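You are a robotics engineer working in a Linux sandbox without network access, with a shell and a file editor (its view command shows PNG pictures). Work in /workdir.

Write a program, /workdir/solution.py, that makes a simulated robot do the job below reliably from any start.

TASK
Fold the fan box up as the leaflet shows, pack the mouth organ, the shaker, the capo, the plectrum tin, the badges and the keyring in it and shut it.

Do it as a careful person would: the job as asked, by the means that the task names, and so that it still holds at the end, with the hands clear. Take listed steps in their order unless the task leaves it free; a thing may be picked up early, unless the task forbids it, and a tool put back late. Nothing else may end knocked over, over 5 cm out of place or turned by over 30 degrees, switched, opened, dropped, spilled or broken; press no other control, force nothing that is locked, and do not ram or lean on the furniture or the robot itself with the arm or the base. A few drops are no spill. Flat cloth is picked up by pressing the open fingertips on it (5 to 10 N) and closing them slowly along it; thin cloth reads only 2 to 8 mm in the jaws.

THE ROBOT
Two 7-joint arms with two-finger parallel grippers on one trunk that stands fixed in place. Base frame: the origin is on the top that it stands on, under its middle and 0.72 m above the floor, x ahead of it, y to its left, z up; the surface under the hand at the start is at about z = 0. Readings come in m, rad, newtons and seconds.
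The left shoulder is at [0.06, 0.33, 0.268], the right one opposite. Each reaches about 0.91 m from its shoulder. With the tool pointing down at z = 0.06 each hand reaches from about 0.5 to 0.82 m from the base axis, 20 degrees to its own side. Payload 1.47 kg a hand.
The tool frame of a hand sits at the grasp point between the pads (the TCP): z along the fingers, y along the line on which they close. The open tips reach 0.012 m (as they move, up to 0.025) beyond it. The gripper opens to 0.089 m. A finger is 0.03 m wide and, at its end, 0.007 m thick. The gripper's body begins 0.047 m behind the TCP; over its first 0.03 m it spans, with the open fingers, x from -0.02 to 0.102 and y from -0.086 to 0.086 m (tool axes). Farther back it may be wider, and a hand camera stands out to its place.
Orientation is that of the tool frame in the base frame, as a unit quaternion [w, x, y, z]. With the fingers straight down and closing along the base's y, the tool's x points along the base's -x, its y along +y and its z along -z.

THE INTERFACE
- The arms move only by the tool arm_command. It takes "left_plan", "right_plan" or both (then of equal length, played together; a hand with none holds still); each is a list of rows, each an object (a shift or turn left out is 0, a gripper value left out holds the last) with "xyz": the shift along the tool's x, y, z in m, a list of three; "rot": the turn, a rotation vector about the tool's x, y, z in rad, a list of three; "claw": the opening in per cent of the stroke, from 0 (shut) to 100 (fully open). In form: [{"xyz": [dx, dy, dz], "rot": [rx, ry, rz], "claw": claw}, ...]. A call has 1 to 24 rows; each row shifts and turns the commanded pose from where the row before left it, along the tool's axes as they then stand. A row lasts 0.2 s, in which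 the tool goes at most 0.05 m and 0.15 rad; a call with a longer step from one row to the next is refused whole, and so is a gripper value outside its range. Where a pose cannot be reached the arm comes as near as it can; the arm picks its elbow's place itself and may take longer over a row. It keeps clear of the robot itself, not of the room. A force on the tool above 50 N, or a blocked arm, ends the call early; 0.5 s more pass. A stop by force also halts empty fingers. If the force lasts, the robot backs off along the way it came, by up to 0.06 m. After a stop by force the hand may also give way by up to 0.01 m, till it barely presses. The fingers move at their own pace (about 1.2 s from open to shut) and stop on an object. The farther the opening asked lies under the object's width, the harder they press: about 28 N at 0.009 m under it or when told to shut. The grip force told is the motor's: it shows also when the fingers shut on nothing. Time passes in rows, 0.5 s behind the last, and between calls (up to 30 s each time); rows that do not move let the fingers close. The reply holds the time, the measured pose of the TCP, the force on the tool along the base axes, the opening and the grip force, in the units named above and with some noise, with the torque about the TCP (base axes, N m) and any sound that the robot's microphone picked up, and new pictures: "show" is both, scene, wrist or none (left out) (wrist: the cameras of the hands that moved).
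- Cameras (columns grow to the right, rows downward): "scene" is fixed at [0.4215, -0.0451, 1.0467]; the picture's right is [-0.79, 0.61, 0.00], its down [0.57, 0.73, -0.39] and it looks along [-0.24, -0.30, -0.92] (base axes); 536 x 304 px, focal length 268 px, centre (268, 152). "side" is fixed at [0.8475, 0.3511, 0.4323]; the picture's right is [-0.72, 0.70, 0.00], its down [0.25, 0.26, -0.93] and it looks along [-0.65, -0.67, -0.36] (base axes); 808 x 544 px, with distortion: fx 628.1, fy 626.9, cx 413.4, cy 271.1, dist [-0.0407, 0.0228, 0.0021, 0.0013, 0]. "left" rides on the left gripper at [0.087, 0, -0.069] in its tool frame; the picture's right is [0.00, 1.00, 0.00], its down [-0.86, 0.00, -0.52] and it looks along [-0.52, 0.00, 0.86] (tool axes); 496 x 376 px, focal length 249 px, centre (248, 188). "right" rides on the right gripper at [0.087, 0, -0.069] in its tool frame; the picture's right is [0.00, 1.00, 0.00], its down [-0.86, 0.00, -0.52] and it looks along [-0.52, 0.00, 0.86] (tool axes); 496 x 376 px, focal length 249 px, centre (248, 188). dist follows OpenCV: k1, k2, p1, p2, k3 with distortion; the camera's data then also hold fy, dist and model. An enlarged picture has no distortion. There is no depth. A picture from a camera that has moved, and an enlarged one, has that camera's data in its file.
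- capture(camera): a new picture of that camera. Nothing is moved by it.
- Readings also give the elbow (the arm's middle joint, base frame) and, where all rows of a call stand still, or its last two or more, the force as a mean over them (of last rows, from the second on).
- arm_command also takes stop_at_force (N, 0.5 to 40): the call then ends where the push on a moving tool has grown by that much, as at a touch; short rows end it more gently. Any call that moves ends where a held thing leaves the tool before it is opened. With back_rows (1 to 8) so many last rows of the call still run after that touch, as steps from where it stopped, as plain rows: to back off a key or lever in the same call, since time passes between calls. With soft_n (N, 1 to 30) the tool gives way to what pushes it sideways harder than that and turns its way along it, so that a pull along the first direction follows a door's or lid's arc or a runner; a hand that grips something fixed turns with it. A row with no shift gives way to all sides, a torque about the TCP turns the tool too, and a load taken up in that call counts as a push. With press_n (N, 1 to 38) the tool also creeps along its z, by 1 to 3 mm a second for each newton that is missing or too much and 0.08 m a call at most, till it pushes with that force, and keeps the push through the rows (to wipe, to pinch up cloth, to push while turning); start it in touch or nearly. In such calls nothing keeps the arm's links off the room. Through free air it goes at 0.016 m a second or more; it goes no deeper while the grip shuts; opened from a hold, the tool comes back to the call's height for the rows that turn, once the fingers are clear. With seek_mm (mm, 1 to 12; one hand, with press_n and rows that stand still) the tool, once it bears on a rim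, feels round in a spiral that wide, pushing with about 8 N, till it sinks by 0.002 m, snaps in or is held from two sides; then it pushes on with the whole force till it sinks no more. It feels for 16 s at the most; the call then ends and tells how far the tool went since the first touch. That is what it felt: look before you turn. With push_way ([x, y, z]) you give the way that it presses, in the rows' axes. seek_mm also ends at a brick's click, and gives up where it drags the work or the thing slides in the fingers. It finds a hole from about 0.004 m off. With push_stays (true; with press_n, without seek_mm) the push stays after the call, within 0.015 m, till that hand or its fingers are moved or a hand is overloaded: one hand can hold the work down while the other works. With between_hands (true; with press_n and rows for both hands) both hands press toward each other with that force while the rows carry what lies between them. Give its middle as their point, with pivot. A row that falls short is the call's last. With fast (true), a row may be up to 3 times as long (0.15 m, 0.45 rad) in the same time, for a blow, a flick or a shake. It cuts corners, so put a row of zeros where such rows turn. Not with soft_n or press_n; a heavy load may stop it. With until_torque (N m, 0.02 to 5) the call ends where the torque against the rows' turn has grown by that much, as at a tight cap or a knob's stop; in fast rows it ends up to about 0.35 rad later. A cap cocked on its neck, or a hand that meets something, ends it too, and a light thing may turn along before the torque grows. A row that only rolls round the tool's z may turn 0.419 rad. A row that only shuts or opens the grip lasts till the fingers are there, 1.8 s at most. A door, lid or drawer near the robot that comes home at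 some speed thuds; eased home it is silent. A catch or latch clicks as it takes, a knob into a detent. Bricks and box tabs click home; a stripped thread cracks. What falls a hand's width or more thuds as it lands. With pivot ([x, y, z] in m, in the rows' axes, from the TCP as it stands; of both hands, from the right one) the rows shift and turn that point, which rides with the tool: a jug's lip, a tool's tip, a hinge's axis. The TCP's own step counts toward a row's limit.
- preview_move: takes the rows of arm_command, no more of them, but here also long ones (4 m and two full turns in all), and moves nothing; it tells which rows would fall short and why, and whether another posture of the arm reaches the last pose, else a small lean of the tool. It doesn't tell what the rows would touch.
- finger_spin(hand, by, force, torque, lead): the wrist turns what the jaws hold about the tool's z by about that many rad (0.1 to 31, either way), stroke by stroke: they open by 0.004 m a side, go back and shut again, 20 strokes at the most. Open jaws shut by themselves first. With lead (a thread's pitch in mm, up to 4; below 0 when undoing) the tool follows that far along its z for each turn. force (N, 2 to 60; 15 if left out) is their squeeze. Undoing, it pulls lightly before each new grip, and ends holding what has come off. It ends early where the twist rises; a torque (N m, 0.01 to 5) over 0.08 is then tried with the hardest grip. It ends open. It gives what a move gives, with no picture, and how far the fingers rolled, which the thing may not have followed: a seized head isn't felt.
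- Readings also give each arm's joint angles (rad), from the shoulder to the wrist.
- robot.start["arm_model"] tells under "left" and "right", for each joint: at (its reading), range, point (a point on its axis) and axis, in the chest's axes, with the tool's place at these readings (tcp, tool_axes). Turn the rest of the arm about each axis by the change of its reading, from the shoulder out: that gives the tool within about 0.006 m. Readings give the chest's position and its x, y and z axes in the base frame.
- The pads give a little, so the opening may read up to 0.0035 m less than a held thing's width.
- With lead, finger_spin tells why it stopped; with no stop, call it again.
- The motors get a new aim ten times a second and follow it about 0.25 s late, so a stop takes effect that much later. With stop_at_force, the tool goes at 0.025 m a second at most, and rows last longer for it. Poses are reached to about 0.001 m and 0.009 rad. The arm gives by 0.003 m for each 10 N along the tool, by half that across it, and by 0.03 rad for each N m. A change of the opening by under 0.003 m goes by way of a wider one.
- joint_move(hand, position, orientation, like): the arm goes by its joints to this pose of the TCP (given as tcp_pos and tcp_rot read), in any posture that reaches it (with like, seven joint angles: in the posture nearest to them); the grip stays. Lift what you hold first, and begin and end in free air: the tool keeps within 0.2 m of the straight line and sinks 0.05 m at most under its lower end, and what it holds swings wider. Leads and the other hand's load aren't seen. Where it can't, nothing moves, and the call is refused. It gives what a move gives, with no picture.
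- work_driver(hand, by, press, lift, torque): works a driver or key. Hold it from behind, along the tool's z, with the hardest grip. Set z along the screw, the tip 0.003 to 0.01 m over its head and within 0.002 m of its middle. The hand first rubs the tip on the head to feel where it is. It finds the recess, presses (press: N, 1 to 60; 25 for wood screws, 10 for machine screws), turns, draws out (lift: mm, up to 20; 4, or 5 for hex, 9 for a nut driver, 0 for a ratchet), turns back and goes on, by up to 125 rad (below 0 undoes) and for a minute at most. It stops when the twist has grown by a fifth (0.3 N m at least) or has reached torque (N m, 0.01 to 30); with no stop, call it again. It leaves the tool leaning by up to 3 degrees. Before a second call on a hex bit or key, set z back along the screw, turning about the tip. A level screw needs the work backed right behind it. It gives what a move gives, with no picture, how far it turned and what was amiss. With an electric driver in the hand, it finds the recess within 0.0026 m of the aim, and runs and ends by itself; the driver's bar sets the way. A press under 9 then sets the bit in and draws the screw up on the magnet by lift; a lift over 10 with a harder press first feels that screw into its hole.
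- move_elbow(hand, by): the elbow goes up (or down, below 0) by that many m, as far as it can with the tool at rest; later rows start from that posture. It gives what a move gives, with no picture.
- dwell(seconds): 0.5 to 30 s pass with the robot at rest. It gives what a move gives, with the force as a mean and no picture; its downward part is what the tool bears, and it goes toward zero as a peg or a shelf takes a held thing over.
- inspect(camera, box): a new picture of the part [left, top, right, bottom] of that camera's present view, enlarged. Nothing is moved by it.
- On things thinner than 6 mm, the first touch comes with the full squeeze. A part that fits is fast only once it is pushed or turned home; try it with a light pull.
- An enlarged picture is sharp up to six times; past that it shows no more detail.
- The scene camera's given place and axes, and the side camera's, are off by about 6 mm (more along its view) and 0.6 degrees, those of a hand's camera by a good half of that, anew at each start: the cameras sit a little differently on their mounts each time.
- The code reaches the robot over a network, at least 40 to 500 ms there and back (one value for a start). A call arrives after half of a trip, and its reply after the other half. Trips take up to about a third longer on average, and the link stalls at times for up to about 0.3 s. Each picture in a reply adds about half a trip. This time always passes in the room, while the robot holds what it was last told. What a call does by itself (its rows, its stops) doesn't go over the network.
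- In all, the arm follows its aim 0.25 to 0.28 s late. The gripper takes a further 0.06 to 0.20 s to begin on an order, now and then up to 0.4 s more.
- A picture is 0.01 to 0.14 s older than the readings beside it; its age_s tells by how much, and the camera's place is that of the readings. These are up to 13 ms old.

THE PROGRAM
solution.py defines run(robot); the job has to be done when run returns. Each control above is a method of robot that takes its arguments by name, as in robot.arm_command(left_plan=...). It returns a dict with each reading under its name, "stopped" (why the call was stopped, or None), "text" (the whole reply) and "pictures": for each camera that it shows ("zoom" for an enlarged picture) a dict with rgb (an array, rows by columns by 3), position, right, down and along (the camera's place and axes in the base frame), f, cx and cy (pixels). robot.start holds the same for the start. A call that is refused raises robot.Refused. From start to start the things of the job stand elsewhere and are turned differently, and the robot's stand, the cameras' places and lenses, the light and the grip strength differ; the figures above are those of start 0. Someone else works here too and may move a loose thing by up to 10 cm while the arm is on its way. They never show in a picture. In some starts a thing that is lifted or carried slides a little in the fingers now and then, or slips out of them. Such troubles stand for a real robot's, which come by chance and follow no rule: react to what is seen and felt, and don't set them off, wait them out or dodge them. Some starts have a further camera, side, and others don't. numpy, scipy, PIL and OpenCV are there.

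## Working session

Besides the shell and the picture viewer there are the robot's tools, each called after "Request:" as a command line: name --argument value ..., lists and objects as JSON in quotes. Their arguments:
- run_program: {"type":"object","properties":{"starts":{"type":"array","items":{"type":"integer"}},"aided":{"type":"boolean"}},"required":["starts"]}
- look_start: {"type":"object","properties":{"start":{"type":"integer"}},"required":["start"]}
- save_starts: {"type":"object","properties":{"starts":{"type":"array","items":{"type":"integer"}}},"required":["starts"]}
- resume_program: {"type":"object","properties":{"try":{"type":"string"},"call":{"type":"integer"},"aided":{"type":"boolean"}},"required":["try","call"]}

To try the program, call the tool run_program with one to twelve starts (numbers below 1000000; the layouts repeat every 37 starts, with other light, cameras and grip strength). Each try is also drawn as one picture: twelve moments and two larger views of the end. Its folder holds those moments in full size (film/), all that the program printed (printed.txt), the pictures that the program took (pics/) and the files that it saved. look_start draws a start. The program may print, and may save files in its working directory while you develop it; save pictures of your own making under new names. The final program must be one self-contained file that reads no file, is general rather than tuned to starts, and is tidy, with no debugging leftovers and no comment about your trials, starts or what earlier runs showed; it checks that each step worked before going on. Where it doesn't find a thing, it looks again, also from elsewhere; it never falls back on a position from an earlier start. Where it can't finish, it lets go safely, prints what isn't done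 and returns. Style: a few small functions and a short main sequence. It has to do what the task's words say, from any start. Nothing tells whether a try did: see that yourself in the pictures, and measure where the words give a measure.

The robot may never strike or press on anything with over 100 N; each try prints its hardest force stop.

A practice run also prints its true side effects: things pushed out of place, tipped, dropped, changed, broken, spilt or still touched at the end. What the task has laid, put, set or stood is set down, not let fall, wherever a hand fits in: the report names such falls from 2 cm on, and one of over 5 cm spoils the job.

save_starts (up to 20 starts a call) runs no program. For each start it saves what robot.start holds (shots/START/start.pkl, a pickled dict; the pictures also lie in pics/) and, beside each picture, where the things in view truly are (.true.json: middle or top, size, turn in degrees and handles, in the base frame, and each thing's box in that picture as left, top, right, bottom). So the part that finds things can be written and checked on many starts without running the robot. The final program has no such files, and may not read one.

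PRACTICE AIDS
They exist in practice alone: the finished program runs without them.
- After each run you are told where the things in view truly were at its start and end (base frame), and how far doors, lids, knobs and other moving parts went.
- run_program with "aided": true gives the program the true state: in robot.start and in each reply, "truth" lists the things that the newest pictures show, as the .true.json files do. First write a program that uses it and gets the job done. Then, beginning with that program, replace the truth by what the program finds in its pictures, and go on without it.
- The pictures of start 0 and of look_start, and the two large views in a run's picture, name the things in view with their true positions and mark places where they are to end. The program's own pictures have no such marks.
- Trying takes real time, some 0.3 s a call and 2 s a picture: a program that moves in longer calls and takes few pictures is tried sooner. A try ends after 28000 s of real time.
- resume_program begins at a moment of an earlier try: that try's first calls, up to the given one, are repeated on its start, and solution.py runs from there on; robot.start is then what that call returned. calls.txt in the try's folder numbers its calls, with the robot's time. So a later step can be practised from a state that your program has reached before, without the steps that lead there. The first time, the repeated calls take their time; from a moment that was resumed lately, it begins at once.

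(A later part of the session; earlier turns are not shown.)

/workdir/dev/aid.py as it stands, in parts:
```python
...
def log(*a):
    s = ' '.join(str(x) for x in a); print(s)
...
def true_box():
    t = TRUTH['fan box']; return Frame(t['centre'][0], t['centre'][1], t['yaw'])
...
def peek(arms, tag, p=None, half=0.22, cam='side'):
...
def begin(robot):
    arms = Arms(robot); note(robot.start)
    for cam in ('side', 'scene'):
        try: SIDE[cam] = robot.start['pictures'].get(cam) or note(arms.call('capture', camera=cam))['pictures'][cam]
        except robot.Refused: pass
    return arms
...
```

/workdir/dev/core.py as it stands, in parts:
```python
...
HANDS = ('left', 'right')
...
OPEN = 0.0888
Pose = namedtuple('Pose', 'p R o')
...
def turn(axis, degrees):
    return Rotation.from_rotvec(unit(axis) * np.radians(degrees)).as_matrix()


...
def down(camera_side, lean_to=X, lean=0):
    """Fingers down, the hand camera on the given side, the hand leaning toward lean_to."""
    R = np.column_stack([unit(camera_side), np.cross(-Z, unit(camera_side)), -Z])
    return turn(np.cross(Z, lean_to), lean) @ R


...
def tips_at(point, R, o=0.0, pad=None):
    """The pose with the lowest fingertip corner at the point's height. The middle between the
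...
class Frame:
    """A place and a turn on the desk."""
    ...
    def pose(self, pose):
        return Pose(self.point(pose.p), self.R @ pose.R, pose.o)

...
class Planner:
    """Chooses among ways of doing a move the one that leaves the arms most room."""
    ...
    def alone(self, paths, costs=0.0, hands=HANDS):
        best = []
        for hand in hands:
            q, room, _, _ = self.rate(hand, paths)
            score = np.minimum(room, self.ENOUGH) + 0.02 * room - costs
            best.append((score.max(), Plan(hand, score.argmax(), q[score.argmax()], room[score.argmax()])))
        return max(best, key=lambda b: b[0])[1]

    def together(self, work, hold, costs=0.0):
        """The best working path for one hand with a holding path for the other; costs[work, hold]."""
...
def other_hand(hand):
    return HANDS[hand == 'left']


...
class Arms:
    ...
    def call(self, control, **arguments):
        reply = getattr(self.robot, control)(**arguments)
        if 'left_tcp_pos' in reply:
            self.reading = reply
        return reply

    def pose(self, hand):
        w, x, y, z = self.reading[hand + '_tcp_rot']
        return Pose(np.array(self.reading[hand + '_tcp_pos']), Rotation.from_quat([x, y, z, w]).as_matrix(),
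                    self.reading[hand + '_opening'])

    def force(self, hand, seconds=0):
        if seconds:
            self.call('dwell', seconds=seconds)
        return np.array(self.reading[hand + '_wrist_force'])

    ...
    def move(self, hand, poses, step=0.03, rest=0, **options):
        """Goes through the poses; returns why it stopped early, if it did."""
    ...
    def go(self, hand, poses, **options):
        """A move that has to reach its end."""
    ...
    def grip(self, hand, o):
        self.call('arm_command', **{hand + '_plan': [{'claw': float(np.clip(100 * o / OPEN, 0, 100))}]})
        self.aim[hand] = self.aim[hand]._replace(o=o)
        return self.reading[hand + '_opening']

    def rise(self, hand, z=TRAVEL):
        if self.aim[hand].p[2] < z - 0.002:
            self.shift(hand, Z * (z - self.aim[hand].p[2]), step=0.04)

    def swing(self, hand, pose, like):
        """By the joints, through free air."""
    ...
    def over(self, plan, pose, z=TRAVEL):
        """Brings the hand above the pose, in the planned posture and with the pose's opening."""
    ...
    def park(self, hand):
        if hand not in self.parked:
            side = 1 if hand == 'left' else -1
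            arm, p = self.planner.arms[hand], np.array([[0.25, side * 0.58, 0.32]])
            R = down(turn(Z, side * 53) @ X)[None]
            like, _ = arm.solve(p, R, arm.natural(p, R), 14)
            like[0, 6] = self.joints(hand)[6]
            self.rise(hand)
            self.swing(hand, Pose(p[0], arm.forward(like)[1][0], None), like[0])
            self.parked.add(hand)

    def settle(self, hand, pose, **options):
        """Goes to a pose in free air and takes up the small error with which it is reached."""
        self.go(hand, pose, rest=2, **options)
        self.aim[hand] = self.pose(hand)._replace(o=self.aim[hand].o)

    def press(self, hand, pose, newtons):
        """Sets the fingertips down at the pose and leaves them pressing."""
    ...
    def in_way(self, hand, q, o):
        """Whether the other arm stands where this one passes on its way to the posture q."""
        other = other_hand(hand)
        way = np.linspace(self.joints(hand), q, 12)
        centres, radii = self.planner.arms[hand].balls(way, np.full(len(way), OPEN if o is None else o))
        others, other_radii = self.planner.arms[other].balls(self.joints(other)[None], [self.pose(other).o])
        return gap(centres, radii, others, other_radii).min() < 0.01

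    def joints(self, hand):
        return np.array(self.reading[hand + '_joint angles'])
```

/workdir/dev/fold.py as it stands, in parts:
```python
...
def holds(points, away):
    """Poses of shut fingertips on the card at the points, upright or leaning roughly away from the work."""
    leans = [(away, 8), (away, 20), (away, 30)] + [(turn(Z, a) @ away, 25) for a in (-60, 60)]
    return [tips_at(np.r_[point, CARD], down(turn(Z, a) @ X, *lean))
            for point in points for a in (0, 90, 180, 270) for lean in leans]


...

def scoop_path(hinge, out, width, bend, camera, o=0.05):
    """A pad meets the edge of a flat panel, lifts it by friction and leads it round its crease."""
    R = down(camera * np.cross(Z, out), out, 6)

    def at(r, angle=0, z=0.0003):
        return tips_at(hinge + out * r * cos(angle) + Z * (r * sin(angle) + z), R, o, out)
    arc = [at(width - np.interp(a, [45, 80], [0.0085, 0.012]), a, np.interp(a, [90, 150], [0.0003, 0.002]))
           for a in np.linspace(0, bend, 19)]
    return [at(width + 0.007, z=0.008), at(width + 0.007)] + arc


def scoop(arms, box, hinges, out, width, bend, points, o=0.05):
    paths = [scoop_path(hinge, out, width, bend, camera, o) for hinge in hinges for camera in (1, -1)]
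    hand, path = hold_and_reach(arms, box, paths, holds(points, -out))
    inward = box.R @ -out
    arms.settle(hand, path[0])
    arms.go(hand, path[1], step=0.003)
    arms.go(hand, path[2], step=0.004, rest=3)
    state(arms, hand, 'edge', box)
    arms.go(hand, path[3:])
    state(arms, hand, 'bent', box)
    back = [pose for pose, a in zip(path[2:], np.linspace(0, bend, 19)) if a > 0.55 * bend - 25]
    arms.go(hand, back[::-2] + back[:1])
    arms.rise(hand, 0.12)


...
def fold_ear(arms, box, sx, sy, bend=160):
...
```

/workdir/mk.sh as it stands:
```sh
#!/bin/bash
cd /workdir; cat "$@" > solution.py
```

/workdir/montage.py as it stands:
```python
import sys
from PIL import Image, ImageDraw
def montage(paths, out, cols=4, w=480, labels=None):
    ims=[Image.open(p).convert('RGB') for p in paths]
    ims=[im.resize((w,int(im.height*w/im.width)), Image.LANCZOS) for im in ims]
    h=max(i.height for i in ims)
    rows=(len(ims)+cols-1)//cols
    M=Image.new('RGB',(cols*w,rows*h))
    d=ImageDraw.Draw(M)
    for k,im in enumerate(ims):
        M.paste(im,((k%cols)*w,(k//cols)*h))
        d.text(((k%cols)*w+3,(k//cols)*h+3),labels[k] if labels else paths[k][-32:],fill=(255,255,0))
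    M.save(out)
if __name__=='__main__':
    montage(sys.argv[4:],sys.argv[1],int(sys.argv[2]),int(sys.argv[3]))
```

```bash
cd /workdir; cat > dev/t_map.py <<'E'
import pickle, sys, time
from multiprocessing import Pool
exec(open('dev/core.py').read()); exec(open('dev/fold.py').read())
start = pickle.load(open('shots/11/start.pkl','rb'))
P = Planner(start)
def room(box, paths, poses):
    keys = np.linspace(0, len(paths[0]) - 1, 4).astype(int)
    w, h = P.together([[box.pose(p[k]) for k in keys] for p in paths], [[box.pose(p)] for p in poses])
    return w
def side(sx, ys=(0,)):
    return [([scoop_path(np.array([sx*0.0965, y, 0]), sx*X, 0.051, 138, c) for c in (1,-1)], holds([(-sx*x, y) for x in (0.02,0.045)], -sx*X)) for y in ys]
def wing(sx):
    return [([scoop_path(np.array([sx*0.0925, y, 0]), sx*X, 0.044, 165, c) for c in (1,-1)], holds([(-sx*x, y) for x in (0.03,0.07)], -sx*X)) for y in (0.26,)]
OPS = {'R': side(1, (-0.06,0.06)), 'L': side(-1, (-0.06,0.06)),
 'F': [([scoop_path(np.array([0,-0.0915, 0]), -Y, 0.106, 80, c) for c in (1,-1)], holds([(0, y) for y in (0.06,0.12)], Y))],
 'WR': wing(1), 'WL': wing(-1),
 'FL': [([scoop_path(np.array([0,0.3156, 0]), Y, 0.042, 165, c) for c in (1,-1)], holds([(0, y) for y in (0.2,0.16)], -Y))]}
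def job(a):
    box = Frame(*a)
    return {k: max(room(box, *o).room for o in v) for k, v in OPS.items()}
if __name__ == '__main__':
    xs = np.arange(0.40, 0.19, -0.05); ys = np.arange(0.25, -0.31, -0.05)
    t=time.time(); job((0.3,0,0)); print(time.time()-t)
    for yaw in map(float, sys.argv[1:]):
        with Pool(2) as p: r = p.map(job, [(x, y, yaw) for x in xs for y in ys])
        print('yaw', yaw, ' y:', ys.round(2))
        for row in (list(OPS)[:3], list(OPS)[3:]):
            print('     ' + '|'.join(k.center(48) for k in row))
            for i, x in enumerate(xs):
                print('%.2f ' % x + '|'.join(''.join('%4d' % (1000*r[i*len(ys)+j][k]) if r[i*len(ys)+j][k] > -0.01 else '   .' for j in range(len(ys))) for k in row))
E
OMP_NUM_THREADS=1 python3 dev/t_map.py -30 0 30
```

```text
0.7304925918579102
yaw -30.0  y: [ 0.25  0.2   0.15  0.1   0.05  0.   -0.05 -0.1  -0.15 -0.2  -0.25 -0.3 ]
                            R                        |                       L                        |                       F                        
0.40   10  12  12  12  15  12  17  26  26  26  26  26|  -1  -6  -1  26  26  26  26  26  26  26  26  26|  71  56  44  35  32  35  16   1  -3   1  17  40
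0.35    8   8  12  14  26  16  17  19  26  26  26  26|   .   .   .  -2  26  26  26  26  26  26  26  26|  63  48  37  31  32  -1   .   .   .   .   .   0
0.30    8   8  10  15  24  26  23  26  26  26  26  26|   .   .   1   0  22  14  26  26  26  26  26  26|  57  42  33  33   1   .   .   .   .   .   .   .
0.25    7   8   8   8  10  15  15  24  24  24  26  26|   .   .   3   3  -1  -3  23  25  16  26  26  26|  35  25   8  20   .   .   .   .   .   .   .   .
0.20    .   .   5   8   8   8  19   5   8   8  14   0|   .   .   .   .   0  10  -7   .   .   6   8  11|  -2   .   .  -8   .   .   .   .   .   .   .   .
                            WR                       |                       WL                       |                       FL                       
0.40    .   .   .  -7  -5  -1  10  17  27  27  29  31|   .   .   .   .  27  27  27  27  31  31  40  49|  22  22  22  24  47  44  35  27  27  26  24  26
0.35    .   .   .   0   1  16  27  27  27  27  32  28|   .   .   .  27  27  27  27  31  35  42  51  51|  22  22  24  24  24  37  29  27  28  24  24  26
0.30    .   .   3   5   7  27  27  27  27  27  27  28|   .   .  22  12   3   4  15  34  31  34  42  51|  22  24  24  24  24  25  28  32  26  24  36  25
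0.25    .   .   9  10  27  27  27  27  27  27  27  27|   .  -2   .   .   .  -6  -4  -7  24  32  37  47|  36  33  27  24  24  24  24  24  24  24  24  24
0.20    .   .  -8  23   1  25  27  27  27  27  35  27|   .   .   .   .   .   .  -7   2  -3  32  35  43|  27  47  47  40  31  27  24  24  24  24  24  24
yaw 0.0  y: [ 0.25  0.2   0.15  0.1   0.05  0.   -0.05 -0.1  -0.15 -0.2  -0.25 -0.3 ]
                            R                        |                       L                        |                       F                        
0.40   26  26  26  26  26  26  26  26  26  26  26  26|  -4  19  26  26  26  26  26  26  26  19  -4   .|  82  76  67  59  55  53  53  56  59  63  68  74
0.35   26  26  26  26  26  26  26  26  26  26  26   8|   9  17  26  26  26  26  26  26  26  17   9  -3|  76  64  54  48  45  46  49  47  48  52  61  68
0.30   13  26  26  26  26  26  26  26  26  26  13   8|  14  26  26  26  26  26  26  25  26  26  14   .|  66  53  44  40  41  29  11   1   2  10  26  38
0.25    8   9  26  11  12   5  12  10  26   9   8   8|  -1   9   0  10   4   0   4  10   0   9  -1   .|  57  45  37  37  16   .   .   .   .   .   .   0
0.20    8   4  11   8   8   0   8   8  11   4   8  -6|   .   .   .   .   .   .   .   .   .   .   .   .|  25  11  16  22   .   .   .   .   .   .   .   .
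                            WR                       |                       WL                       |                       FL                       
0.40    .   .  16  26  27  27  29  51  51  50  44  47|   .   .   .   .   0   3   7  17  31  43  43  46|  30  47  47  47  47  39  31  29  34  41  47  47
0.35    .   8  19  27  27  27  27  50  51  51  50  51|   .   .   .   .  -9  -2  15  29  37  45  51  49|  47  47  47  47  40  27  27  27  29  36  41  46
0.30    .  -6  -6  -4  10  27  27  31  31  31  19  28|   .   .   .   .   .   .   6  37  50  41  22  31|  47  46  25   9   2   2   0   8  25  30  31  33
0.25    .   .   .   .   1  24  27  17  21  15   4  11|   .   .   .   .   .   .  -7  17  13   7   .  -6|  42   9   .   .   .   .   .   .   .  10  24  24
0.20    .   .   .   .   .   .  -1   9   9   0  -6  -2|   .   .   .   .   .   .   .   .   .   .   .   .|  13   .   .   .   .   .   .   .   .   .  14  24
yaw 30.0  y: [ 0.25  0.2   0.15  0.1   0.05  0.   -0.05 -0.1  -0.15 -0.2  -0.25 -0.3 ]
                            R                        |                       L                        |                       F                        
0.40   26  26  26  26  16  12  16  12  12  12  10   8|  26  26  26  26  26  26  26  26  -2  -6  -1   8|  67  80  86  86  78  72  68  67  67  68  84  92
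0.35   26  26  26  19  17  16  26  14  12   8   8   8|  26  26  26  26  26  26  26  -2   .   .   .   .|  67  67  67  67  67  64  61  60  61  67  75  89
0.30   26  26  26  26  23  26  24  15  10   8   8   0|  26  26  26  26  26  14  22   0   1   .   .   .|  43  38  41  50  55  52  50  52  61  65  65  70
0.25   26  24  24  24  15  15  10   8   8   8   6   8|  26  26  16  25  22  -3  -1   3   3   .   .   .|  -3   .  -2  23  36  39  40  40  43  34  33  40
0.20   14   8   8   5  19   8   8   8   5   .   .   .|   8   6   .   .  -7  10   0   .   .   .   .   .|   .   .  -8  -2  10  23  24   6   9  -6  -7   0
                            WR                       |                       WL                       |                       FL                       
0.40   -2  10  23  27  27  34  31  27  16  25  23  27|   .   .   .   .  17  42  41  24  16  25  14  16|  21  -8   .   .   .   .   .   .   .  22  31  36
0.35    .   .  -9   .   .   .  10  10   4   7  15  -4|   .   .   .   .  -4   8   2  -7   .   .   1   9|   .   .   .   .   .   .   .   .   .  -3  32  28
0.30    .   .   .   .   .   .   4  -8   .   .  -2   .|   .   .   .   .   .   .   .   .   .   .  -7   .|   .   .   .   .   .   .   .   .   .   .  -7   .
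0.25    .   .   .   .   .   2   7   .   .   .   .   .|   .   .   .   .   .   .   .   .   .   .   .   .|   .   .   .   .   .   .   .   .   .   .   .   .
0.20    .   .   .   .   .   .   4  10   .   .   .   .|   .   .   .   .   .   .   .   .   .   .   .   .|   .   .   .   .   .   .   .   .   .   .   .   .
```

```bash
cd /workdir; python3 - <<'E'
s=open('dev/fold.py').read()
s=s.replace("def scoop_path(hinge, out, width, bend, camera, o=0.05):","def scoop_path(hinge, out, width, bend, camera, o=0.05, slant=0):")
s=s.replace("R = down(camera * np.cross(Z, out), out, 6)","R = turn(out, slant) @ down(camera * np.cross(Z, out), out, 6)")
s=s.replace("leans = [(away, 8), (away, 20), (away, 30)] + [(turn(Z, a) @ away, 25) for a in (-60, 60)]","leans = [(away, 12), (away, 30)] + [(turn(Z, a) @ away, 30) for a in (-90, -45, 45, 90)]")
open('dev/fold.py','w').write(s)
s=open('dev/t_map.py').read()
s=s.replace("138, c) for c in (1,-1)]","138, c, 0.05, sl) for c in (1,-1) for sl in (0,-25,25)]").replace("165, c) for c in (1,-1)]","165, c, 0.05, sl) for c in (1,-1) for sl in (0,-25,25)]").replace("for y in (0.26,)]","for y in (0.22,0.28)]")
open('dev/t_map.py','w').write(s)
E
OMP_NUM_THREADS=1 python3 dev/t_map.py -30 -15 0 15
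```

```text
1.7839868068695068
yaw -30.0  y: [ 0.25  0.2   0.15  0.1   0.05  0.   -0.05 -0.1  -0.15 -0.2  -0.25 -0.3 ]
                            R                        |                       L                        |                       F                        
0.40   34  34  34  34  34  34  34  34  34  34  34  34|  34  34  34  34  34  34  34  34  34  34  34  34|  71  56  44  35  32  35  16   1  -3   1  17  40
0.35   34  34  34  34  34  34  34  34  34  34  34  34|  34  30  34  34  34  34  34  34  33  33  34  34|  63  48  37  31  32  -1   .   .   .   .   .   0
0.30   18  34  34  34  34  34  34  34  34  34  33  34|  10  15  31  25  31  34  34  34  34  26  34  29|  57  42  33  33   1   .   .   .   .   .   .   .
0.25   18  18  18  34  34  33  33  33  34  34  31  33|   .   .   7  22  19  11  23  25  17  26  26  26|  35  25   8  20   .   .   .   .   .   .   .   .
0.20    8  17  18  18  21  18  19  21  23  21  22  14|   .   .   .   .  12  10  -7  -3   .   6   8  11|  -2   .   .  -8  -3   .   .   .   .   .   .   .
                            WR                       |                       WL                       |                       FL                       
0.40    .   .  30  39  49  49  49  49  41  42  42  42|   .   .  30  31  45  49  49  49  49  50  54  54|  23  30  45  38  49  44  38  38  38  38  38  44
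0.35    .  28  41  49  49  49  49  49  44  42  49  49|   .  30  31  49  49  49  49  54  54  54  54  54|  30  45  45  45  45  38  38  38  38  38  38  38
0.30    .  35  49  49  49  49  49  49  54  54  54  49|   4  30  49  49  49  49  51  54  54  54  54  51|  36  45  43  45  45  38  38  38  38  38  38  38
0.25   15  49  45  49  45  35  49  49  52  54  54  54|  30  43  49  49  49  42  46  54  54  54  54  54|  36  36  36  45  45  40  38  40  45  45  45  38
0.20   40  44  49  31  31  31  48  49  46  51  54  54|  30  49  49  45  18  35  39  42  48  54  54  54|  36  49  49  40  45  45  38  45  45  45  38  38
yaw -15.0  y: [ 0.25  0.2   0.15  0.1   0.05  0.   -0.05 -0.1  -0.15 -0.2  -0.25 -0.3 ]
                            R                        |                       L                        |                       F                        
0.40   34  34  34  34  34  34  34  34  34  34  34  34|  34  34  34  31  26  26  26  26  26  34  34  34|  75  62  52  44  40  40  42  45  45  50  58  63
0.35   34  34  34  34  34  34  34  34  34  34  34  34|  30  34  34  33  33  33  28  26  26  34  34  34|  65  52  42  36  36  29   9  -1  -2   7  25  45
0.30   34  33  34  34  34  34  34  34  34  34  34  34|  23  29  33  23  33  33  27  27  26  27  26  27|  57  44  35  33  18   .   .   .   .   .   .   7
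0.25   19  25  32  32  26  25  27  29  26  33  29  23|  -6   9  11  11  21  18   7   2   8  19  23   5|  50  38  32  26   .   .   .   .   .   .   .   .
0.20    6  17  18  18  18  20  15  17  16  16  17   6|   .   .   .   8  -9  -8   2   .   0   .   0   3|  33   5   4   4   .   .   .   .   .   .   .   .
                            WR                       |                       WL                       |                       FL                       
0.40    .  26  35  46  49  49  49  54  54  54  54  54|   .   .  32  49  49  49  49  49  45  46  51  51|  25  49  49  49  49  40  38  38  38  38  38  41
0.35    .  30  30  33  48  49  49  54  54  54  54  54|   .  14  31  33  49  49  52  39  35  40  51  51|  30  46  49  49  43  38  38  38  38  38  38  38
0.30    4  30  31  31  31  45  48  47  54  54  54  54|   .  31  29  31  46  45  45  54  52  48  47  51|  30  38  43  49  38  38  38  38  38  38  38  38
0.25    2  31  31  31  31  39  39  46  42  47  51  39|  16  30  30   9  10  34  39  54  54  54  46  44|  40  38  38  45  36  31  38  38  38  38  38  38
0.20   -2  31  31  31  29  30  30  30  27  28  25  24|  30  25  27   .   .  12  21  24  34  34  26   9|  38  30  30  30  39  29  29  28  29  38  38  38
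yaw 0.0  y: [ 0.25  0.2   0.15  0.1   0.05  0.   -0.05 -0.1  -0.15 -0.2  -0.25 -0.3 ]
                            R                        |                       L                        |                       F                        
0.40   34  34  34  33  33  33  33  33  34  34  34  34|  34  34  34  26  26  26  26  26  34  34  34  34|  82  76  67  59  55  53  53  56  59  63  68  74
0.35   34  34  34  33  33  33  33  33  34  34  34  34|  34  34  31  26  26  26  26  26  31  34  34  34|  76  64  54  48  45  46  49  47  48  52  61  68
0.30   21  34  34  33  33  34  33  33  34  34  21  34|  20  27  26  26  26  26  26  25  26  27  20  33|  66  53  44  40  41  29  11   1   2  10  26  38
0.25   18  24  28  24  20  21  20  23  28  24  18  30|  24  12   4  19   4   8   4  19   4  12  24  -6|  57  45  37  37  16   .   .   .   .   .   .   0
0.20   14   4  14   4  17   4  17   4  14   3  13   8|   1   .   3   .   .   .   .   .   3   .   1   .|  45  38  33  22   .   .   .   .   .   .   .   .
                            WR                       |                       WL                       |                       FL                       
0.40    .  31  35  49  49  49  54  54  54  53  46  53|   .  31  48  54  54  54  43  39  42  45  47  45|  35  49  49  49  49  39  38  38  38  41  48  49
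0.35   20  31  31  31  47  49  41  54  54  54  53  54|   .   7  25  45  50  53  38  42  43  51  51  51|  49  49  49  49  40  38  38  38  38  38  41  46
0.30   13  30  31  31  31  31  39  35  35  35  31  35|   .  -7   1   0  34  30  37  49  47  49  34  49|  49  49  49  46  32  28  28  28  28  38  38  38
0.25    4   7  13  24  31  31  28  31  31  24  26  24|   7   0   .   .  -8  11  33  36  19  11  12  11|  46  49  49  41  29  28  28  28  27  28  38  36
0.20    .   7  15   3   3   0   4  13  12   5   2   5|  22   7   .   .   .  -7  -7   0  -6  -6   .  -6|  27  33  43  29  23  24  22  27  27  27  27  31
yaw 15.0  y: [ 0.25  0.2   0.15  0.1   0.05  0.   -0.05 -0.1  -0.15 -0.2  -0.25 -0.3 ]
                            R                        |                       L                        |                       F                        
0.40   34  34  34  34  34  34  34  34  34  34  34  34|  34  34  26  26  26  26  26  31  34  34  34  34|  76  87  86  79  74  71  70  71  73  77  81  86
0.35   34  34  34  34  34  34  34  34  34  34  34  34|  34  34  26  26  28  33  33  33  34  34  30  34|  85  82  73  65  61  59  59  62  65  69  73  77
0.30   34  34  34  34  34  34  34  34  34  32  34  21|  26  27  26  27  27  33  33  23  33  29  23   1|  81  70  60  54  51  52  55  50  47  49  49  55
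0.25   29  33  26  29  27  25  26  32  32  25  19  18|  23  19   8   3   7  18  21  11  11   8  -6   .|  58  56  50  45  46  36  17   6   2   7  11  21
0.20   17  16  16  17  15  20  18  18  18  17   6   7|   0  -9   0   .   2  -8  -9   8   .   .   .   .|  25  28  40  41  24  -6   .   .   .   .   .   .
                            WR                       |                       WL                       |                       FL                       
0.40   31  31  39  49  46  52  46  51  52  54  54  54|   7  39  52  54  54  44  51  51  51  51  54  54|  45  49  49  49  49  48  45  47  49  49  49  49
0.35   30  31  31  38  36  37  35  30  31  31  27  29|   .  -4   6  32  34  42  49  45  35  27  42  38|  49  49  49  49  43  35  35  39  44  48  49  49
0.30    7  19  23  14  25  29  24  22  22  18  24  27|   .   .   .  -1   9  18  16  17   8  12   4  16|  49  49  49  45  32  28  23  27  36  38  39  32
0.25    .   7   0   0   0   8   8  12  13  13   6   5|   .   .   .   .   .  19  13   .   .   .   2  -3|  32  49  28   7  -3   .   .   .  -3  23  27  27
0.20    .   .   .   .   .   0  21  21   2  -3  -9   2|  -8   0   .   .   .   .   .   .   .   .   .   .|  27  18   .   .   .   .   .   .   .   .  26  20
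```

```bash
cd /workdir; python3 - <<'E'
s=open('dev/fold.py').read()
s=s.replace("for hinge in hinges for camera in (1, -1)]","for hinge in hinges for camera in (1, -1) for slant in slants]").replace("bend, camera, o) for","bend, camera, o, slant) for").replace("bend, points, o=0.05):","bend, points, o=0.05, slants=(0, -25, 25)):")
open('dev/fold.py','w').write(s)
E
cat > dev/e10.py <<'E'
def run(robot):
    arms = begin(robot); box = true_box()
    arms.park('left')
    pt = np.array([0.33, -0.235, 0.0])
    for o, ln in ((0.05, 6), (0.0, 0)):
      for sl in (0, 12, 25, -25, 40):
        R = turn(Y, sl) @ down(X, Y, ln)
        pose = tips_at(pt, R, o, Y)
        if sl == 0:
            plan = arms.planner.alone([[pose]], hands=['right']); arms.over(plan, pose)
        arms.go('right', pose._replace(p=pose.p + 0.03 * Z))
        F = arms.press('right', pose, 4)
        m = arms.pose('right'); log(o, sl, 'F %.1f' % F, 'z err mm %.2f' % (1000 * (m.p[2] - tips_at(pt, m.R, m.o, Y).p[2])), m.o)
        arms.move('right', pose._replace(p=pose.p + 0.03 * Z)); arms.settle('right', pose._replace(p=pose.p + 0.03 * Z))
    arms.rise('right'); arms.grip('right', OPEN)
    for h, pts in (('right', [(0, -0.1), (0.05, 0.05)]), ('left', [(0.05, 0.25)])):
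        for p in pts:
            pose = box.pose(Pose(np.array([p[0], p[1], 0.16]), turn(Y, -31) @ down(X), OPEN))
            pose = pose._replace(p=pose.p - pose.R @ [0.087, 0, -0.069] + Z * 0.08)
            plan = arms.planner.alone([[pose]], hands=[h]); log(plan)
            arms.over(plan, pose); arms.call('dwell', seconds=0.5); arms.call('capture', camera=h)
        arms.park(h)
    scoop(arms, box, [np.array([-0.0965, -0.05, 0])], -X, 0.051, 142, [(x, -0.05) for x in (0.02, 0.045)], slants=(25, -25))
    peek(arms, 'side', box.c); box = true_box()
    scoop(arms, box, [np.array([0.0965, 0, 0])], X, 0.051, 142, [(-x, 0) for x in (0.02, 0.045)], slants=(25, -25))
    peek(arms, 'side', box.c); box = true_box()
    for sy in (-1, 1):
        for sx in (1, -1):
            fold_ear(arms, box, sx, sy)
            peek(arms, 'ear', box.c); box = true_box()
    for h in HANDS: arms.rise(h)
    peek(arms, 'end', cam='scene')
E
./mk.sh dev/core.py dev/aid.py dev/fold.py dev/e10.py
```

```text
(no output)
```

Request:
run_program --starts '[11]' --aided true

```text
start 11: the program crashed; ended at 146 s after 87 calls; force stops 0; side effects: fan box is still touched; picture: runs/017_start11/film.png
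truly, at the start (base frame, m): fan box middle [0.255, 0.014, 0.002], turned 9.0 degrees; mouth organ middle [0.225, -0.502, 0.019], turned -3.0 degrees; fan box inside top [0.254, 0.016, 0.003], turned 9.0 degrees; shaker middle [0.24, -0.343, 0.018], turned -2.0 degrees; capo middle [0.232, -0.422, 0.017], turned -7.0 degrees; plectrum tin middle [0.334, -0.512, 0.016], turned -8.0 degrees; badges middle [0.349, -0.353, 0.017], turned -5.0 degrees; keyring middle [0.342, -0.433, 0.018], turned -1.0 degrees; lead tester power switch middle [-0.075, -0.728, 0.122], turned to -0.0 degrees (shut 0.0, open 50.0); lead tester test button middle [-0.13, -0.8, 0.113], slid to -0.0 (shut 0.0, open 0.002); fan box right front ear middle [0.394, -0.082, 0.002], turned to -0.0 degrees (shut 90.0, open 0.0); fan box right side middle [0.375, 0.034, 0.002], turned to 0.0 degrees (shut 90.0, open 0.0); fan box right back ear middle [0.356, 0.149, 0.002], turned to 0.0 degrees (shut 90.0, open 0.0); fan box front wall middle [0.273, -0.102, 0.002], turned to -0.0 degrees (shut 90.0, open 0.0); fan box wall top middle [0.278, -0.13, 0.002], turned to -0.0 degrees (shut 90.0, open 0.0); fan box inner wall middle [0.283, -0.158, 0.002], turned to 0.0 degrees (shut 90.0, open 0.0)
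truly, at the end (base frame, m): fan box middle [0.255, 0.015, 0.002], turned 9.0 degrees; mouth organ middle [0.225, -0.502, 0.019], turned -3.0 degrees; fan box inside top [0.255, 0.016, 0.003], turned 9.0 degrees; shaker middle [0.24, -0.343, 0.018], turned -2.0 degrees; capo middle [0.232, -0.422, 0.017], turned -7.0 degrees; plectrum tin middle [0.334, -0.512, 0.016], turned -8.0 degrees; badges middle [0.349, -0.353, 0.017], turned -5.0 degrees; keyring middle [0.342, -0.433, 0.018], turned -1.0 degrees; fan box right side middle [0.376, 0.034, 0.002], turned to 0.0 degrees (shut 90.0, open 0.0); fan box front wall middle [0.274, -0.101, 0.002], turned to 0.0 degrees (shut 90.0, open 0.0); fan box right front ear middle [0.394, -0.082, 0.002], turned to 0.0 degrees (shut 90.0, open 0.0); fan box wall top middle [0.278, -0.13, 0.002], turned to -0.0 degrees (shut 90.0, open 0.0); fan box inner wall middle [0.283, -0.158, 0.002], turned to -0.0 degrees (shut 90.0, open 0.0); fan box left front ear middle [0.153, -0.121, 0.002], turned to 0.0 degrees (shut 90.0, open 0.0); fan box left side middle [0.134, -0.005, 0.002], turned to -0.0 degrees (shut 90.0, open 0.0); fan box back wall middle [0.236, 0.13, 0.002], turned to 0.0 degrees (shut 90.0, open 0.0)
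truly, parts that move: lead tester power switch turns from 0 (shut) to 50 (open) degrees: -0 at the start, -0 to -0 on the way, -0 at the end; lead tester test button slides from 0 (shut) to 2 (open) mm: -0 at the start, -0 to -0 on the way, -0 at the end; fan box right front ear turns from 90 (shut) to 0 (open) degrees: -0 at the start, -0 to -0 on the way, 0 at the end; fan box right side turns from 90 (shut) to 0 (open) degrees: 0 at the start, 0 to 0 on the way, 0 at the end; fan box right back ear turns from 90 (shut) to 0 (open) degrees: 0 at the start, 0 to 0 on the way, 0 at the end; fan box front wall turns from 90 (shut) to 0 (open) degrees: -0 at the start, -0 to -0 on the way, 0 at the end; fan box wall top turns from 90 (shut) to 0 (open) degrees: -0 at the start, -0 to -0 on the way, -0 at the end; fan box inner wall turns from 90 (shut) to 0 (open) degrees: 0 at the start, 0 to 0 on the way, -0 at the end
0.05 0 F 4.3 z err mm -0.05 0.0502
0.05 12 F 3.9 z err mm -0.02 0.0502
0.05 25 F 3.3 z err mm 0.28 0.0502
0.05 -25 F 3.7 z err mm 0.33 0.0502
0.05 40 F 2.7 z err mm 0.38 0.0502
0.0 0 F 6.0 z err mm -0.29 0.0
0.0 12 F 3.8 z err mm -0.08 0.0
0.0 25 F 3.5 z err mm 0.36 0.0
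0.0 -25 F 6.7 z err mm 0.24 0.0
0.0 40 F 3.7 z err mm 0.20 0.0
Plan(hand='right', index=np.int64(0), q=array([ 1.1547, -0.6903,  0.0192,  3.0169, -0.7694,  0.6596,  1.5983]), room=np.float64(0.010003533271708465))
Plan(hand='right', index=np.int64(0), q=array([ 1.3426, -0.0563, -0.0837,  2.4797, -0.875 ,  0.6484,  1.7977]), room=np.float64(0.06873033303240339))
Plan(hand='left', index=np.int64(0), q=array([ 1.2311, -2.0246,  0.0339,  3.1591, -0.5142,  1.7731,  1.2214]), room=np.float64(-0.10323842577362746))
  plan left 1 25 room 0.004
  stop left ['left hand out of reach, approached as far as the arm can: row 2 (row 2: the arm would meet the other arm; short by 0.023 m and 0.0 rad)']
Traceback (most recent call last):
  File "solution.py", line 480, in run
    scoop(arms, box, [np.array([-0.0965, -0.05, 0])], -X, 0.051, 142, [(x, -0.05) for x in (0.02, 0.045)], slants=(25, -25))
    ~~~~~^^^^^^^^^^^^^^^^^^^^^^^^^^^^^^^^^^^^^^^^^^^^^^^^^^^^^^^^^^^^^^^^^^^^^^^^^^^^^^^^^^^^^^^^^^^^^^^^^^^^^^^^^^^^^^^^^^^
  File "solution.py", line 429, in scoop
    arms.settle(hand, path[0])
    ~~~~~~~~~~~^^^^^^^^^^^^^^^
  File "solution.py", line 316, in settle
    self.go(hand, pose, rest=2, **options)
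    ~~~~~~~^^^^^^^^^^^^^^^^^^^^^^^^^^^^^^^
  File "solution.py", line 270, in go
    raise Trouble('the %s hand was stopped (%s)' % (hand, why))
<run_path>.Trouble: the left hand was stopped (fell short)
```

```bash
cd /workdir; tail -5 runs/017_start11/calls.txt | cut -c1-400; ls runs/017_start11/pics runs/017_start11/film; cat > dev/e11.py <<'E'
import pickle
def run(robot):
    arms = begin(robot); rng = np.random.default_rng(1); data = []
    P = arms.planner
    def rnd(lean):
        return down(turn(Z, rng.uniform(0, 360)) @ X, turn(Z, rng.uniform(0, 360)) @ X, rng.uniform(0, lean))
    def probe(h, a, b, kind):
        plan = P.alone([[a, a._replace(p=(a.p + b.p) / 2)]], hands=[h])
        o = other_hand(h)
        if plan.room < 0.01 or arms.in_way(h, plan.q, a.o): return False
        try: arms.swing(h, a, plan.q)
        except (robot.Refused, Trouble) as e: log('refused', str(e)[:150]); return False
        arms.aim[h] = arms.aim[h]._replace(o=None)
        rows, _ = arms.rows(h, [b], 0.03, 1)
        r = arms.call('arm_command', **{h + '_plan': rows})
        line = [l for l in r['text'].split('\n') if 'short' in l]
        arms.aim[h] = arms.pose(h)
        if line: data.append(dict(kind=kind, h=h, q=arms.joints(h), q2=arms.joints(o), o=arms.pose(h).o, o2=arms.pose(o).o, why=line[0]))
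        arms.move(h, a, step=0.045)
        return True
    arms.park('left')
    for k in range(7):
        h = HANDS[k % 2]; o = other_hand(h); s = 1 if h == 'left' else -1
        arms.park(h)
        while True:
            hp = Pose(np.array([rng.uniform(0.25, 0.38), rng.uniform(-0.1, 0.1), 0.1]), rnd(30), 0.0)
            plan = P.alone([[hp]], hands=[o])
            if plan.room > 0.03: break
        arms.over(plan, hp); arms.go(o, hp); n = 0
        for _ in range(200):
            d = turn(Z, rng.uniform(-100, 100)) @ (s * Y)
            a = Pose(hp.p + d * 0.24 + Z * rng.uniform(0, 0.1), rnd(30), 0.05)
            n += probe(h, a, a._replace(p=hp.p + Z * rng.uniform(0, 0.05)), 'arm')
            if n >= 6: break
    for h in HANDS:
        o = other_hand(h); s = 1 if h == 'left' else -1
        arms.park(h); arms.park(o)
        for kind, tgt in (('mast', (0.03, 0)), ('own', (0.06, s * 0.33)), ('col', (0.06, -s * 0.33))):
            n = 0
            for _ in range(200):
                t = np.array([*tgt, 0.11]); d = turn(Z, rng.uniform(-75, 75)) @ X
                a = Pose(t + d * 0.27, rnd(30), 0.05)
                n += probe(h, a, a._replace(p=t + d * 0.07), kind)
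                if n >= 4: break
    pickle.dump(data, open('guard.pkl', 'wb'))
E
./mk.sh dev/core.py dev/aid.py dev/fold.py dev/e11.py; cp -r runs/017_start11/pics /workdir/pics/flat11
```

```text
83 137.3 s arm_command
84 139.6 s arm_command
85 143.4 s joint_move
86 144.9 s arm_command
87 146.0 s arm_command
runs/017_start11/film:
00_0s.png
01_12s.png
02_24s.png
03_37s.png
04_49s.png
05_61s.png
06_79s.png
07_92s.png
08_104s.png
09_118s.png
10_132s.png
11_146s.png

runs/017_start11/pics:
000_left.json
000_left.png
000_right.json
000_right.png
000_scene.json
000_scene.png
000_side.json
000_side.png
089_right.json
089_right.png
092_right.json
092_right.png
098_left.json
098_left.png
```

Request:
run_program --starts '[11]' --aided true

```text
start 11: the program crashed; ended at 130 s after 56 calls; force stops 1, the hardest at 63 N; side effects: none; picture: runs/018_start11/film.png
truly, at the start (base frame, m): fan box middle [0.255, 0.014, 0.002], turned 9.0 degrees; mouth organ middle [0.225, -0.502, 0.019], turned -3.0 degrees; fan box inside top [0.254, 0.016, 0.003], turned 9.0 degrees; shaker middle [0.24, -0.343, 0.018], turned -2.0 degrees; capo middle [0.232, -0.422, 0.017], turned -7.0 degrees; plectrum tin middle [0.334, -0.512, 0.016], turned -8.0 degrees; badges middle [0.349, -0.353, 0.017], turned -5.0 degrees; keyring middle [0.342, -0.433, 0.018], turned -1.0 degrees; lead tester power switch middle [-0.075, -0.728, 0.122], turned to -0.0 degrees (shut 0.0, open 50.0); lead tester test button middle [-0.13, -0.8, 0.113], slid to -0.0 (shut 0.0, open 0.002); fan box right front ear middle [0.394, -0.082, 0.002], turned to -0.0 degrees (shut 90.0, open 0.0); fan box right side middle [0.375, 0.034, 0.002], turned to 0.0 degrees (shut 90.0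, open 0.0); fan box right back ear middle [0.356, 0.149, 0.002], turned to 0.0 degrees (shut 90.0, open 0.0); fan box front wall middle [0.273, -0.102, 0.002], turned to -0.0 degrees (shut 90.0, open 0.0); fan box wall top middle [0.278, -0.13, 0.002], turned to -0.0 degrees (shut 90.0, open 0.0); fan box inner wall middle [0.283, -0.158, 0.002], turned to 0.0 degrees (shut 90.0, open 0.0)
truly, at the end (base frame, m): fan box middle [0.255, 0.014, 0.002], turned 9.0 degrees; mouth organ middle [0.225, -0.502, 0.019], turned -3.0 degrees; fan box inside top [0.254, 0.016, 0.003], turned 9.0 degrees; shaker middle [0.24, -0.343, 0.018], turned -2.0 degrees; capo middle [0.232, -0.422, 0.017], turned -7.0 degrees; plectrum tin middle [0.334, -0.512, 0.016], turned -8.0 degrees; badges middle [0.349, -0.353, 0.017], turned -5.0 degrees; keyring middle [0.342, -0.433, 0.018], turned -1.0 degrees; fan box right front ear middle [0.394, -0.082, 0.002], turned to -0.0 degrees (shut 90.0, open 0.0); fan box right side middle [0.375, 0.034, 0.002], turned to 0.0 degrees (shut 90.0, open 0.0); fan box front wall middle [0.273, -0.102, 0.002], turned to -0.0 degrees (shut 90.0, open 0.0); fan box wall top middle [0.278, -0.13, 0.002], turned to -0.0 degrees (shut 90.0, open 0.0); fan box inner wall middle [0.283, -0.158, 0.002], turned to 0.0 degrees (shut 90.0, open 0.0); fan box right back ear middle [0.356, 0.149, 0.002], turned to 0.0 degrees (shut 90.0, open 0.0); fan box back wall middle [0.236, 0.13, 0.002], turned to -0.0 degrees (shut 90.0, open 0.0); fan box left front ear middle [0.153, -0.121, 0.002], turned to -0.0 degrees (shut 90.0, open 0.0)
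truly, parts that move: lead tester power switch turns from 0 (shut) to 50 (open) degrees: -0 at the start, -0 to -0 on the way, -0 at the end; lead tester test button slides from 0 (shut) to 2 (open) mm: -0 at the start, -0 to -0 on the way, -0 at the end; fan box right front ear turns from 90 (shut) to 0 (open) degrees: -0 at the start, -0 to -0 on the way, -0 at the end; fan box right side turns from 90 (shut) to 0 (open) degrees: 0 at the start, 0 to 0 on the way, 0 at the end; fan box right back ear turns from 90 (shut) to 0 (open) degrees: 0 at the start, 0 to 0 on the way, 0 at the end; fan box front wall turns from 90 (shut) to 0 (open) degrees: -0 at the start, -0 to -0 on the way, -0 at the end; fan box wall top turns from 90 (shut) to 0 (open) degrees: -0 at the start, -0 to -0 on the way, -0 at the end; fan box inner wall turns from 90 (shut) to 0 (open) degrees: 0 at the start, 0 to 0 on the way, 0 at the end
  stop left []
  stop right []
Traceback (most recent call last):
  File "solution.py", line 481, in run
    arms.park(h)
    ~~~~~~~~~^^^
  File "solution.py", line 310, in park
    self.rise(hand)
    ~~~~~~~~~^^^^^^
  File "solution.py", line 282, in rise
    self.shift(hand, Z * (z - self.aim[hand].p[2]), step=0.04)
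    ~~~~~~~~~~^^^^^^^^^^^^^^^^^^^^^^^^^^^^^^^^^^^^^^^^^^^^^^^^
  File "solution.py", line 273, in shift
    self.go(hand, self.aim[hand]._replace(p=self.aim[hand].p + by), **options)
    ~~~~~~~^^^^^^^^^^^^^^^^^^^^^^^^^^^^^^^^^^^^^^^^^^^^^^^^^^^^^^^^^^^^^^^^^^^
  File "solution.py", line 270, in go
    raise Trouble('the %s hand was stopped (%s)' % (hand, why))
<run_path>.Trouble: the right hand was stopped (fell short)
```

View /workdir/runs/018_start11/film.png

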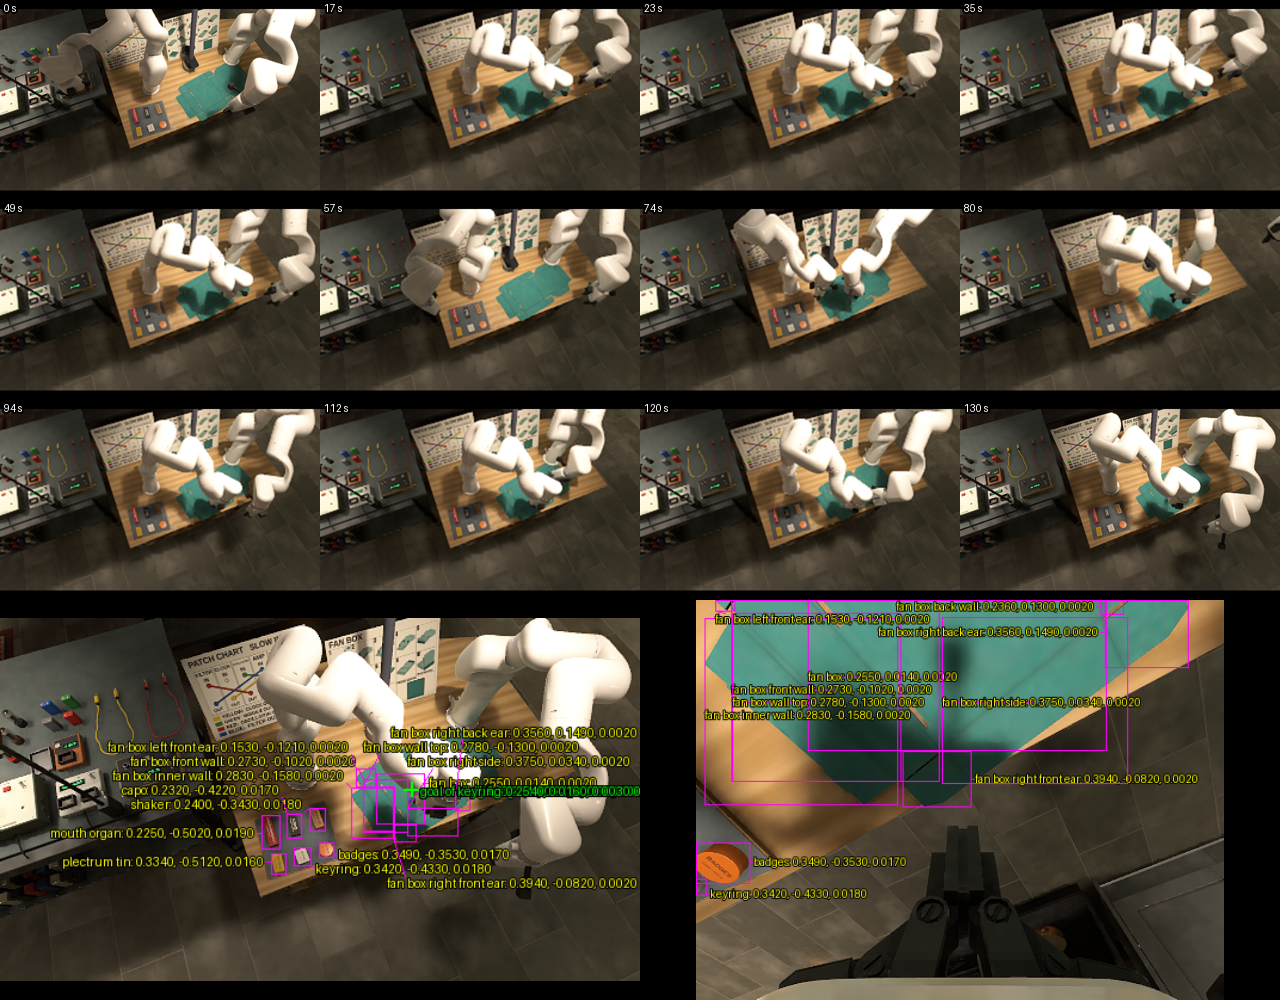

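```bash
cd /workdir; tail -22 runs/018_start11/calls.txt | cut -c1-300; python3 montage.py pics/m.png 3 600 pics/flat11/089_right.png pics/flat11/092_right.png pics/flat11/098_left.png
```

```text
35 79.9 s joint_move
36 81.6 s arm_command
37 83.0 s arm_command
38 86.4 s joint_move
39 87.4 s arm_command
40 89.1 s arm_command
41 94.1 s joint_move
42 96.3 s arm_command
43 97.4 s arm_command
44 102.4 s joint_move
45 104.7 s arm_command
46 106.2 s arm_command
47 111.9 s joint_move
48 113.8 s arm_command
49 115.3 s arm_command
50 117.9 s joint_move
51 119.9 s arm_command
52 121.9 s arm_command
53 125.3 s joint_move
54 127.2 s arm_command
55 128.8 s arm_command
56 130.2 s arm_command
```

```bash
cd /workdir; python3 - <<'E'
s=open('dev/e11.py').read()
a=s.index("        rows, _ = arms.rows(h, [b], 0.03, 1)"); b=s.index("        return True")
s=s[:a]+'''        rows, ends = arms.rows(h, [b], 0.012, 0); done = []
        for k in range(0, len(rows), 3):
            r = arms.call('arm_command', **{h + '_plan': rows[k:k + 3]}); done += rows[k:k + 3]
            line = [l for l in r['text'].split('\\n') if 'short' in l]
            F = np.linalg.norm(arms.force(h))
            if line or r['stopped'] or F > 4:
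                data.append(dict(kind=kind, h=h, q=arms.joints(h), q2=arms.joints(o), o=arms.pose(h).o, o2=arms.pose(o).o, why=(line or [r['stopped']])[0], F=F))
                pickle.dump(data, open('guard.pkl', 'wb')); break
        arms.aim[h] = arms.pose(h)
        arms.move(h, a, step=0.045); arms.aim[h] = arms.pose(h)
'''+s[b:]
s=s.replace("d * 0.24","d * 0.21").replace("range(7)","range(6)").replace("n >= 6","n >= 5").replace("n >= 4","n >= 3")
s=s.replace("        arms.park(h)\n        while","        arms.park(h); arms.parked.clear()\n        while")
open('dev/e11.py','w').write(s)
s=open('dev/core.py').read()
s=s.replace("np.array([[0.25, side * 0.58, 0.32]])","np.array([[0.36, side * 0.48, 0.32]])").replace("side * 53","side * 27")
open('dev/core.py','w').write(s)
E
./mk.sh dev/core.py dev/aid.py dev/fold.py dev/e11.py
```

```text
(no output)
```

Request:
run_program --starts '[11]' --aided true

```text
start 11: the program ran to its end; ended at 570 s after 326 calls; force stops 0; side effects: none; picture: runs/019_start11/film.png
truly, at the start (base frame, m): fan box middle [0.255, 0.014, 0.002], turned 9.0 degrees; mouth organ middle [0.225, -0.502, 0.019], turned -3.0 degrees; fan box inside top [0.254, 0.016, 0.003], turned 9.0 degrees; shaker middle [0.24, -0.343, 0.018], turned -2.0 degrees; capo middle [0.232, -0.422, 0.017], turned -7.0 degrees; plectrum tin middle [0.334, -0.512, 0.016], turned -8.0 degrees; badges middle [0.349, -0.353, 0.017], turned -5.0 degrees; keyring middle [0.342, -0.433, 0.018], turned -1.0 degrees; lead tester power switch middle [-0.075, -0.728, 0.122], turned to -0.0 degrees (shut 0.0, open 50.0); lead tester test button middle [-0.13, -0.8, 0.113], slid to -0.0 (shut 0.0, open 0.002); fan box right front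 ear middle [0.394, -0.082, 0.002], turned to -0.0 degrees (shut 90.0, open 0.0); fan box right side middle [0.375, 0.034, 0.002], turned to 0.0 degrees (shut 90.0, open 0.0); fan box right back ear middle [0.356, 0.149, 0.002], turned to 0.0 degrees (shut 90.0, open 0.0); fan box front wall middle [0.273, -0.102, 0.002], turned to -0.0 degrees (shut 90.0, open 0.0); fan box wall top middle [0.278, -0.13, 0.002], turned to -0.0 degrees (shut 90.0, open 0.0); fan box inner wall middle [0.283, -0.158, 0.002], turned to 0.0 degrees (shut 90.0, open 0.0)
truly, at the end (base frame, m): fan box middle [0.255, 0.014, 0.002], turned 9.0 degrees; mouth organ middle [0.225, -0.502, 0.019], turned -3.0 degrees; fan box inside top [0.254, 0.016, 0.003], turned 9.0 degrees; shaker middle [0.24, -0.343, 0.018], turned -2.0 degrees; capo middle [0.232, -0.422, 0.017], turned -7.0 degrees; plectrum tin middle [0.334, -0.512, 0.016], turned -8.0 degrees; badges middle [0.349, -0.353, 0.017], turned -5.0 degrees; keyring middle [0.342, -0.433, 0.018], turned -1.0 degrees; fan box back wall middle [0.236, 0.13, 0.002], turned to -0.0 degrees (shut 90.0, open 0.0); fan box left back ear middle [0.116, 0.11, 0.002], turned to 0.0 degrees (shut 90.0, open 0.0); fan box lid middle [0.218, 0.241, 0.002], turned to 0.0 degrees (shut 90.0, open 0.0); fan box right back ear middle [0.356, 0.149, 0.002], turned to 0.0 degrees (shut 90.0, open 0.0); fan box left side middle [0.134, -0.005, 0.002], turned to 0.0 degrees (shut 90.0, open 0.0); fan box left lid wing middle [0.107, 0.226, 0.002], turned to 0.0 degrees (shut 90.0, open 0.0); fan box right side middle [0.375, 0.034, 0.002], turned to 0.0 degrees (shut 90.0, open 0.0); fan box right lid wing middle [0.328, 0.262, 0.002], turned to 0.0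 degrees (shut 90.0, open 0.0)
truly, parts that move: lead tester power switch turns from 0 (shut) to 50 (open) degrees: -0 at the start, -0 to -0 on the way, -0 at the end; lead tester test button slides from 0 (shut) to 2 (open) mm: -0 at the start, -0 to -0 on the way, -0 at the end; fan box right front ear turns from 90 (shut) to 0 (open) degrees: -0 at the start, -0 to -0 on the way, -0 at the end; fan box right side turns from 90 (shut) to 0 (open) degrees: 0 at the start, 0 to 0 on the way, 0 at the end; fan box right back ear turns from 90 (shut) to 0 (open) degrees: 0 at the start, 0 to 0 on the way, 0 at the end; fan box front wall turns from 90 (shut) to 0 (open) degrees: -0 at the start, -0 to -0 on the way, -0 at the end; fan box wall top turns from 90 (shut) to 0 (open) degrees: -0 at the start, -0 to -0 on the way, -0 at the end; fan box inner wall turns from 90 (shut) to 0 (open) degrees: 0 at the start, 0 to 0 on the way, 0 at the end
refused it found no way there; nothing moved
```

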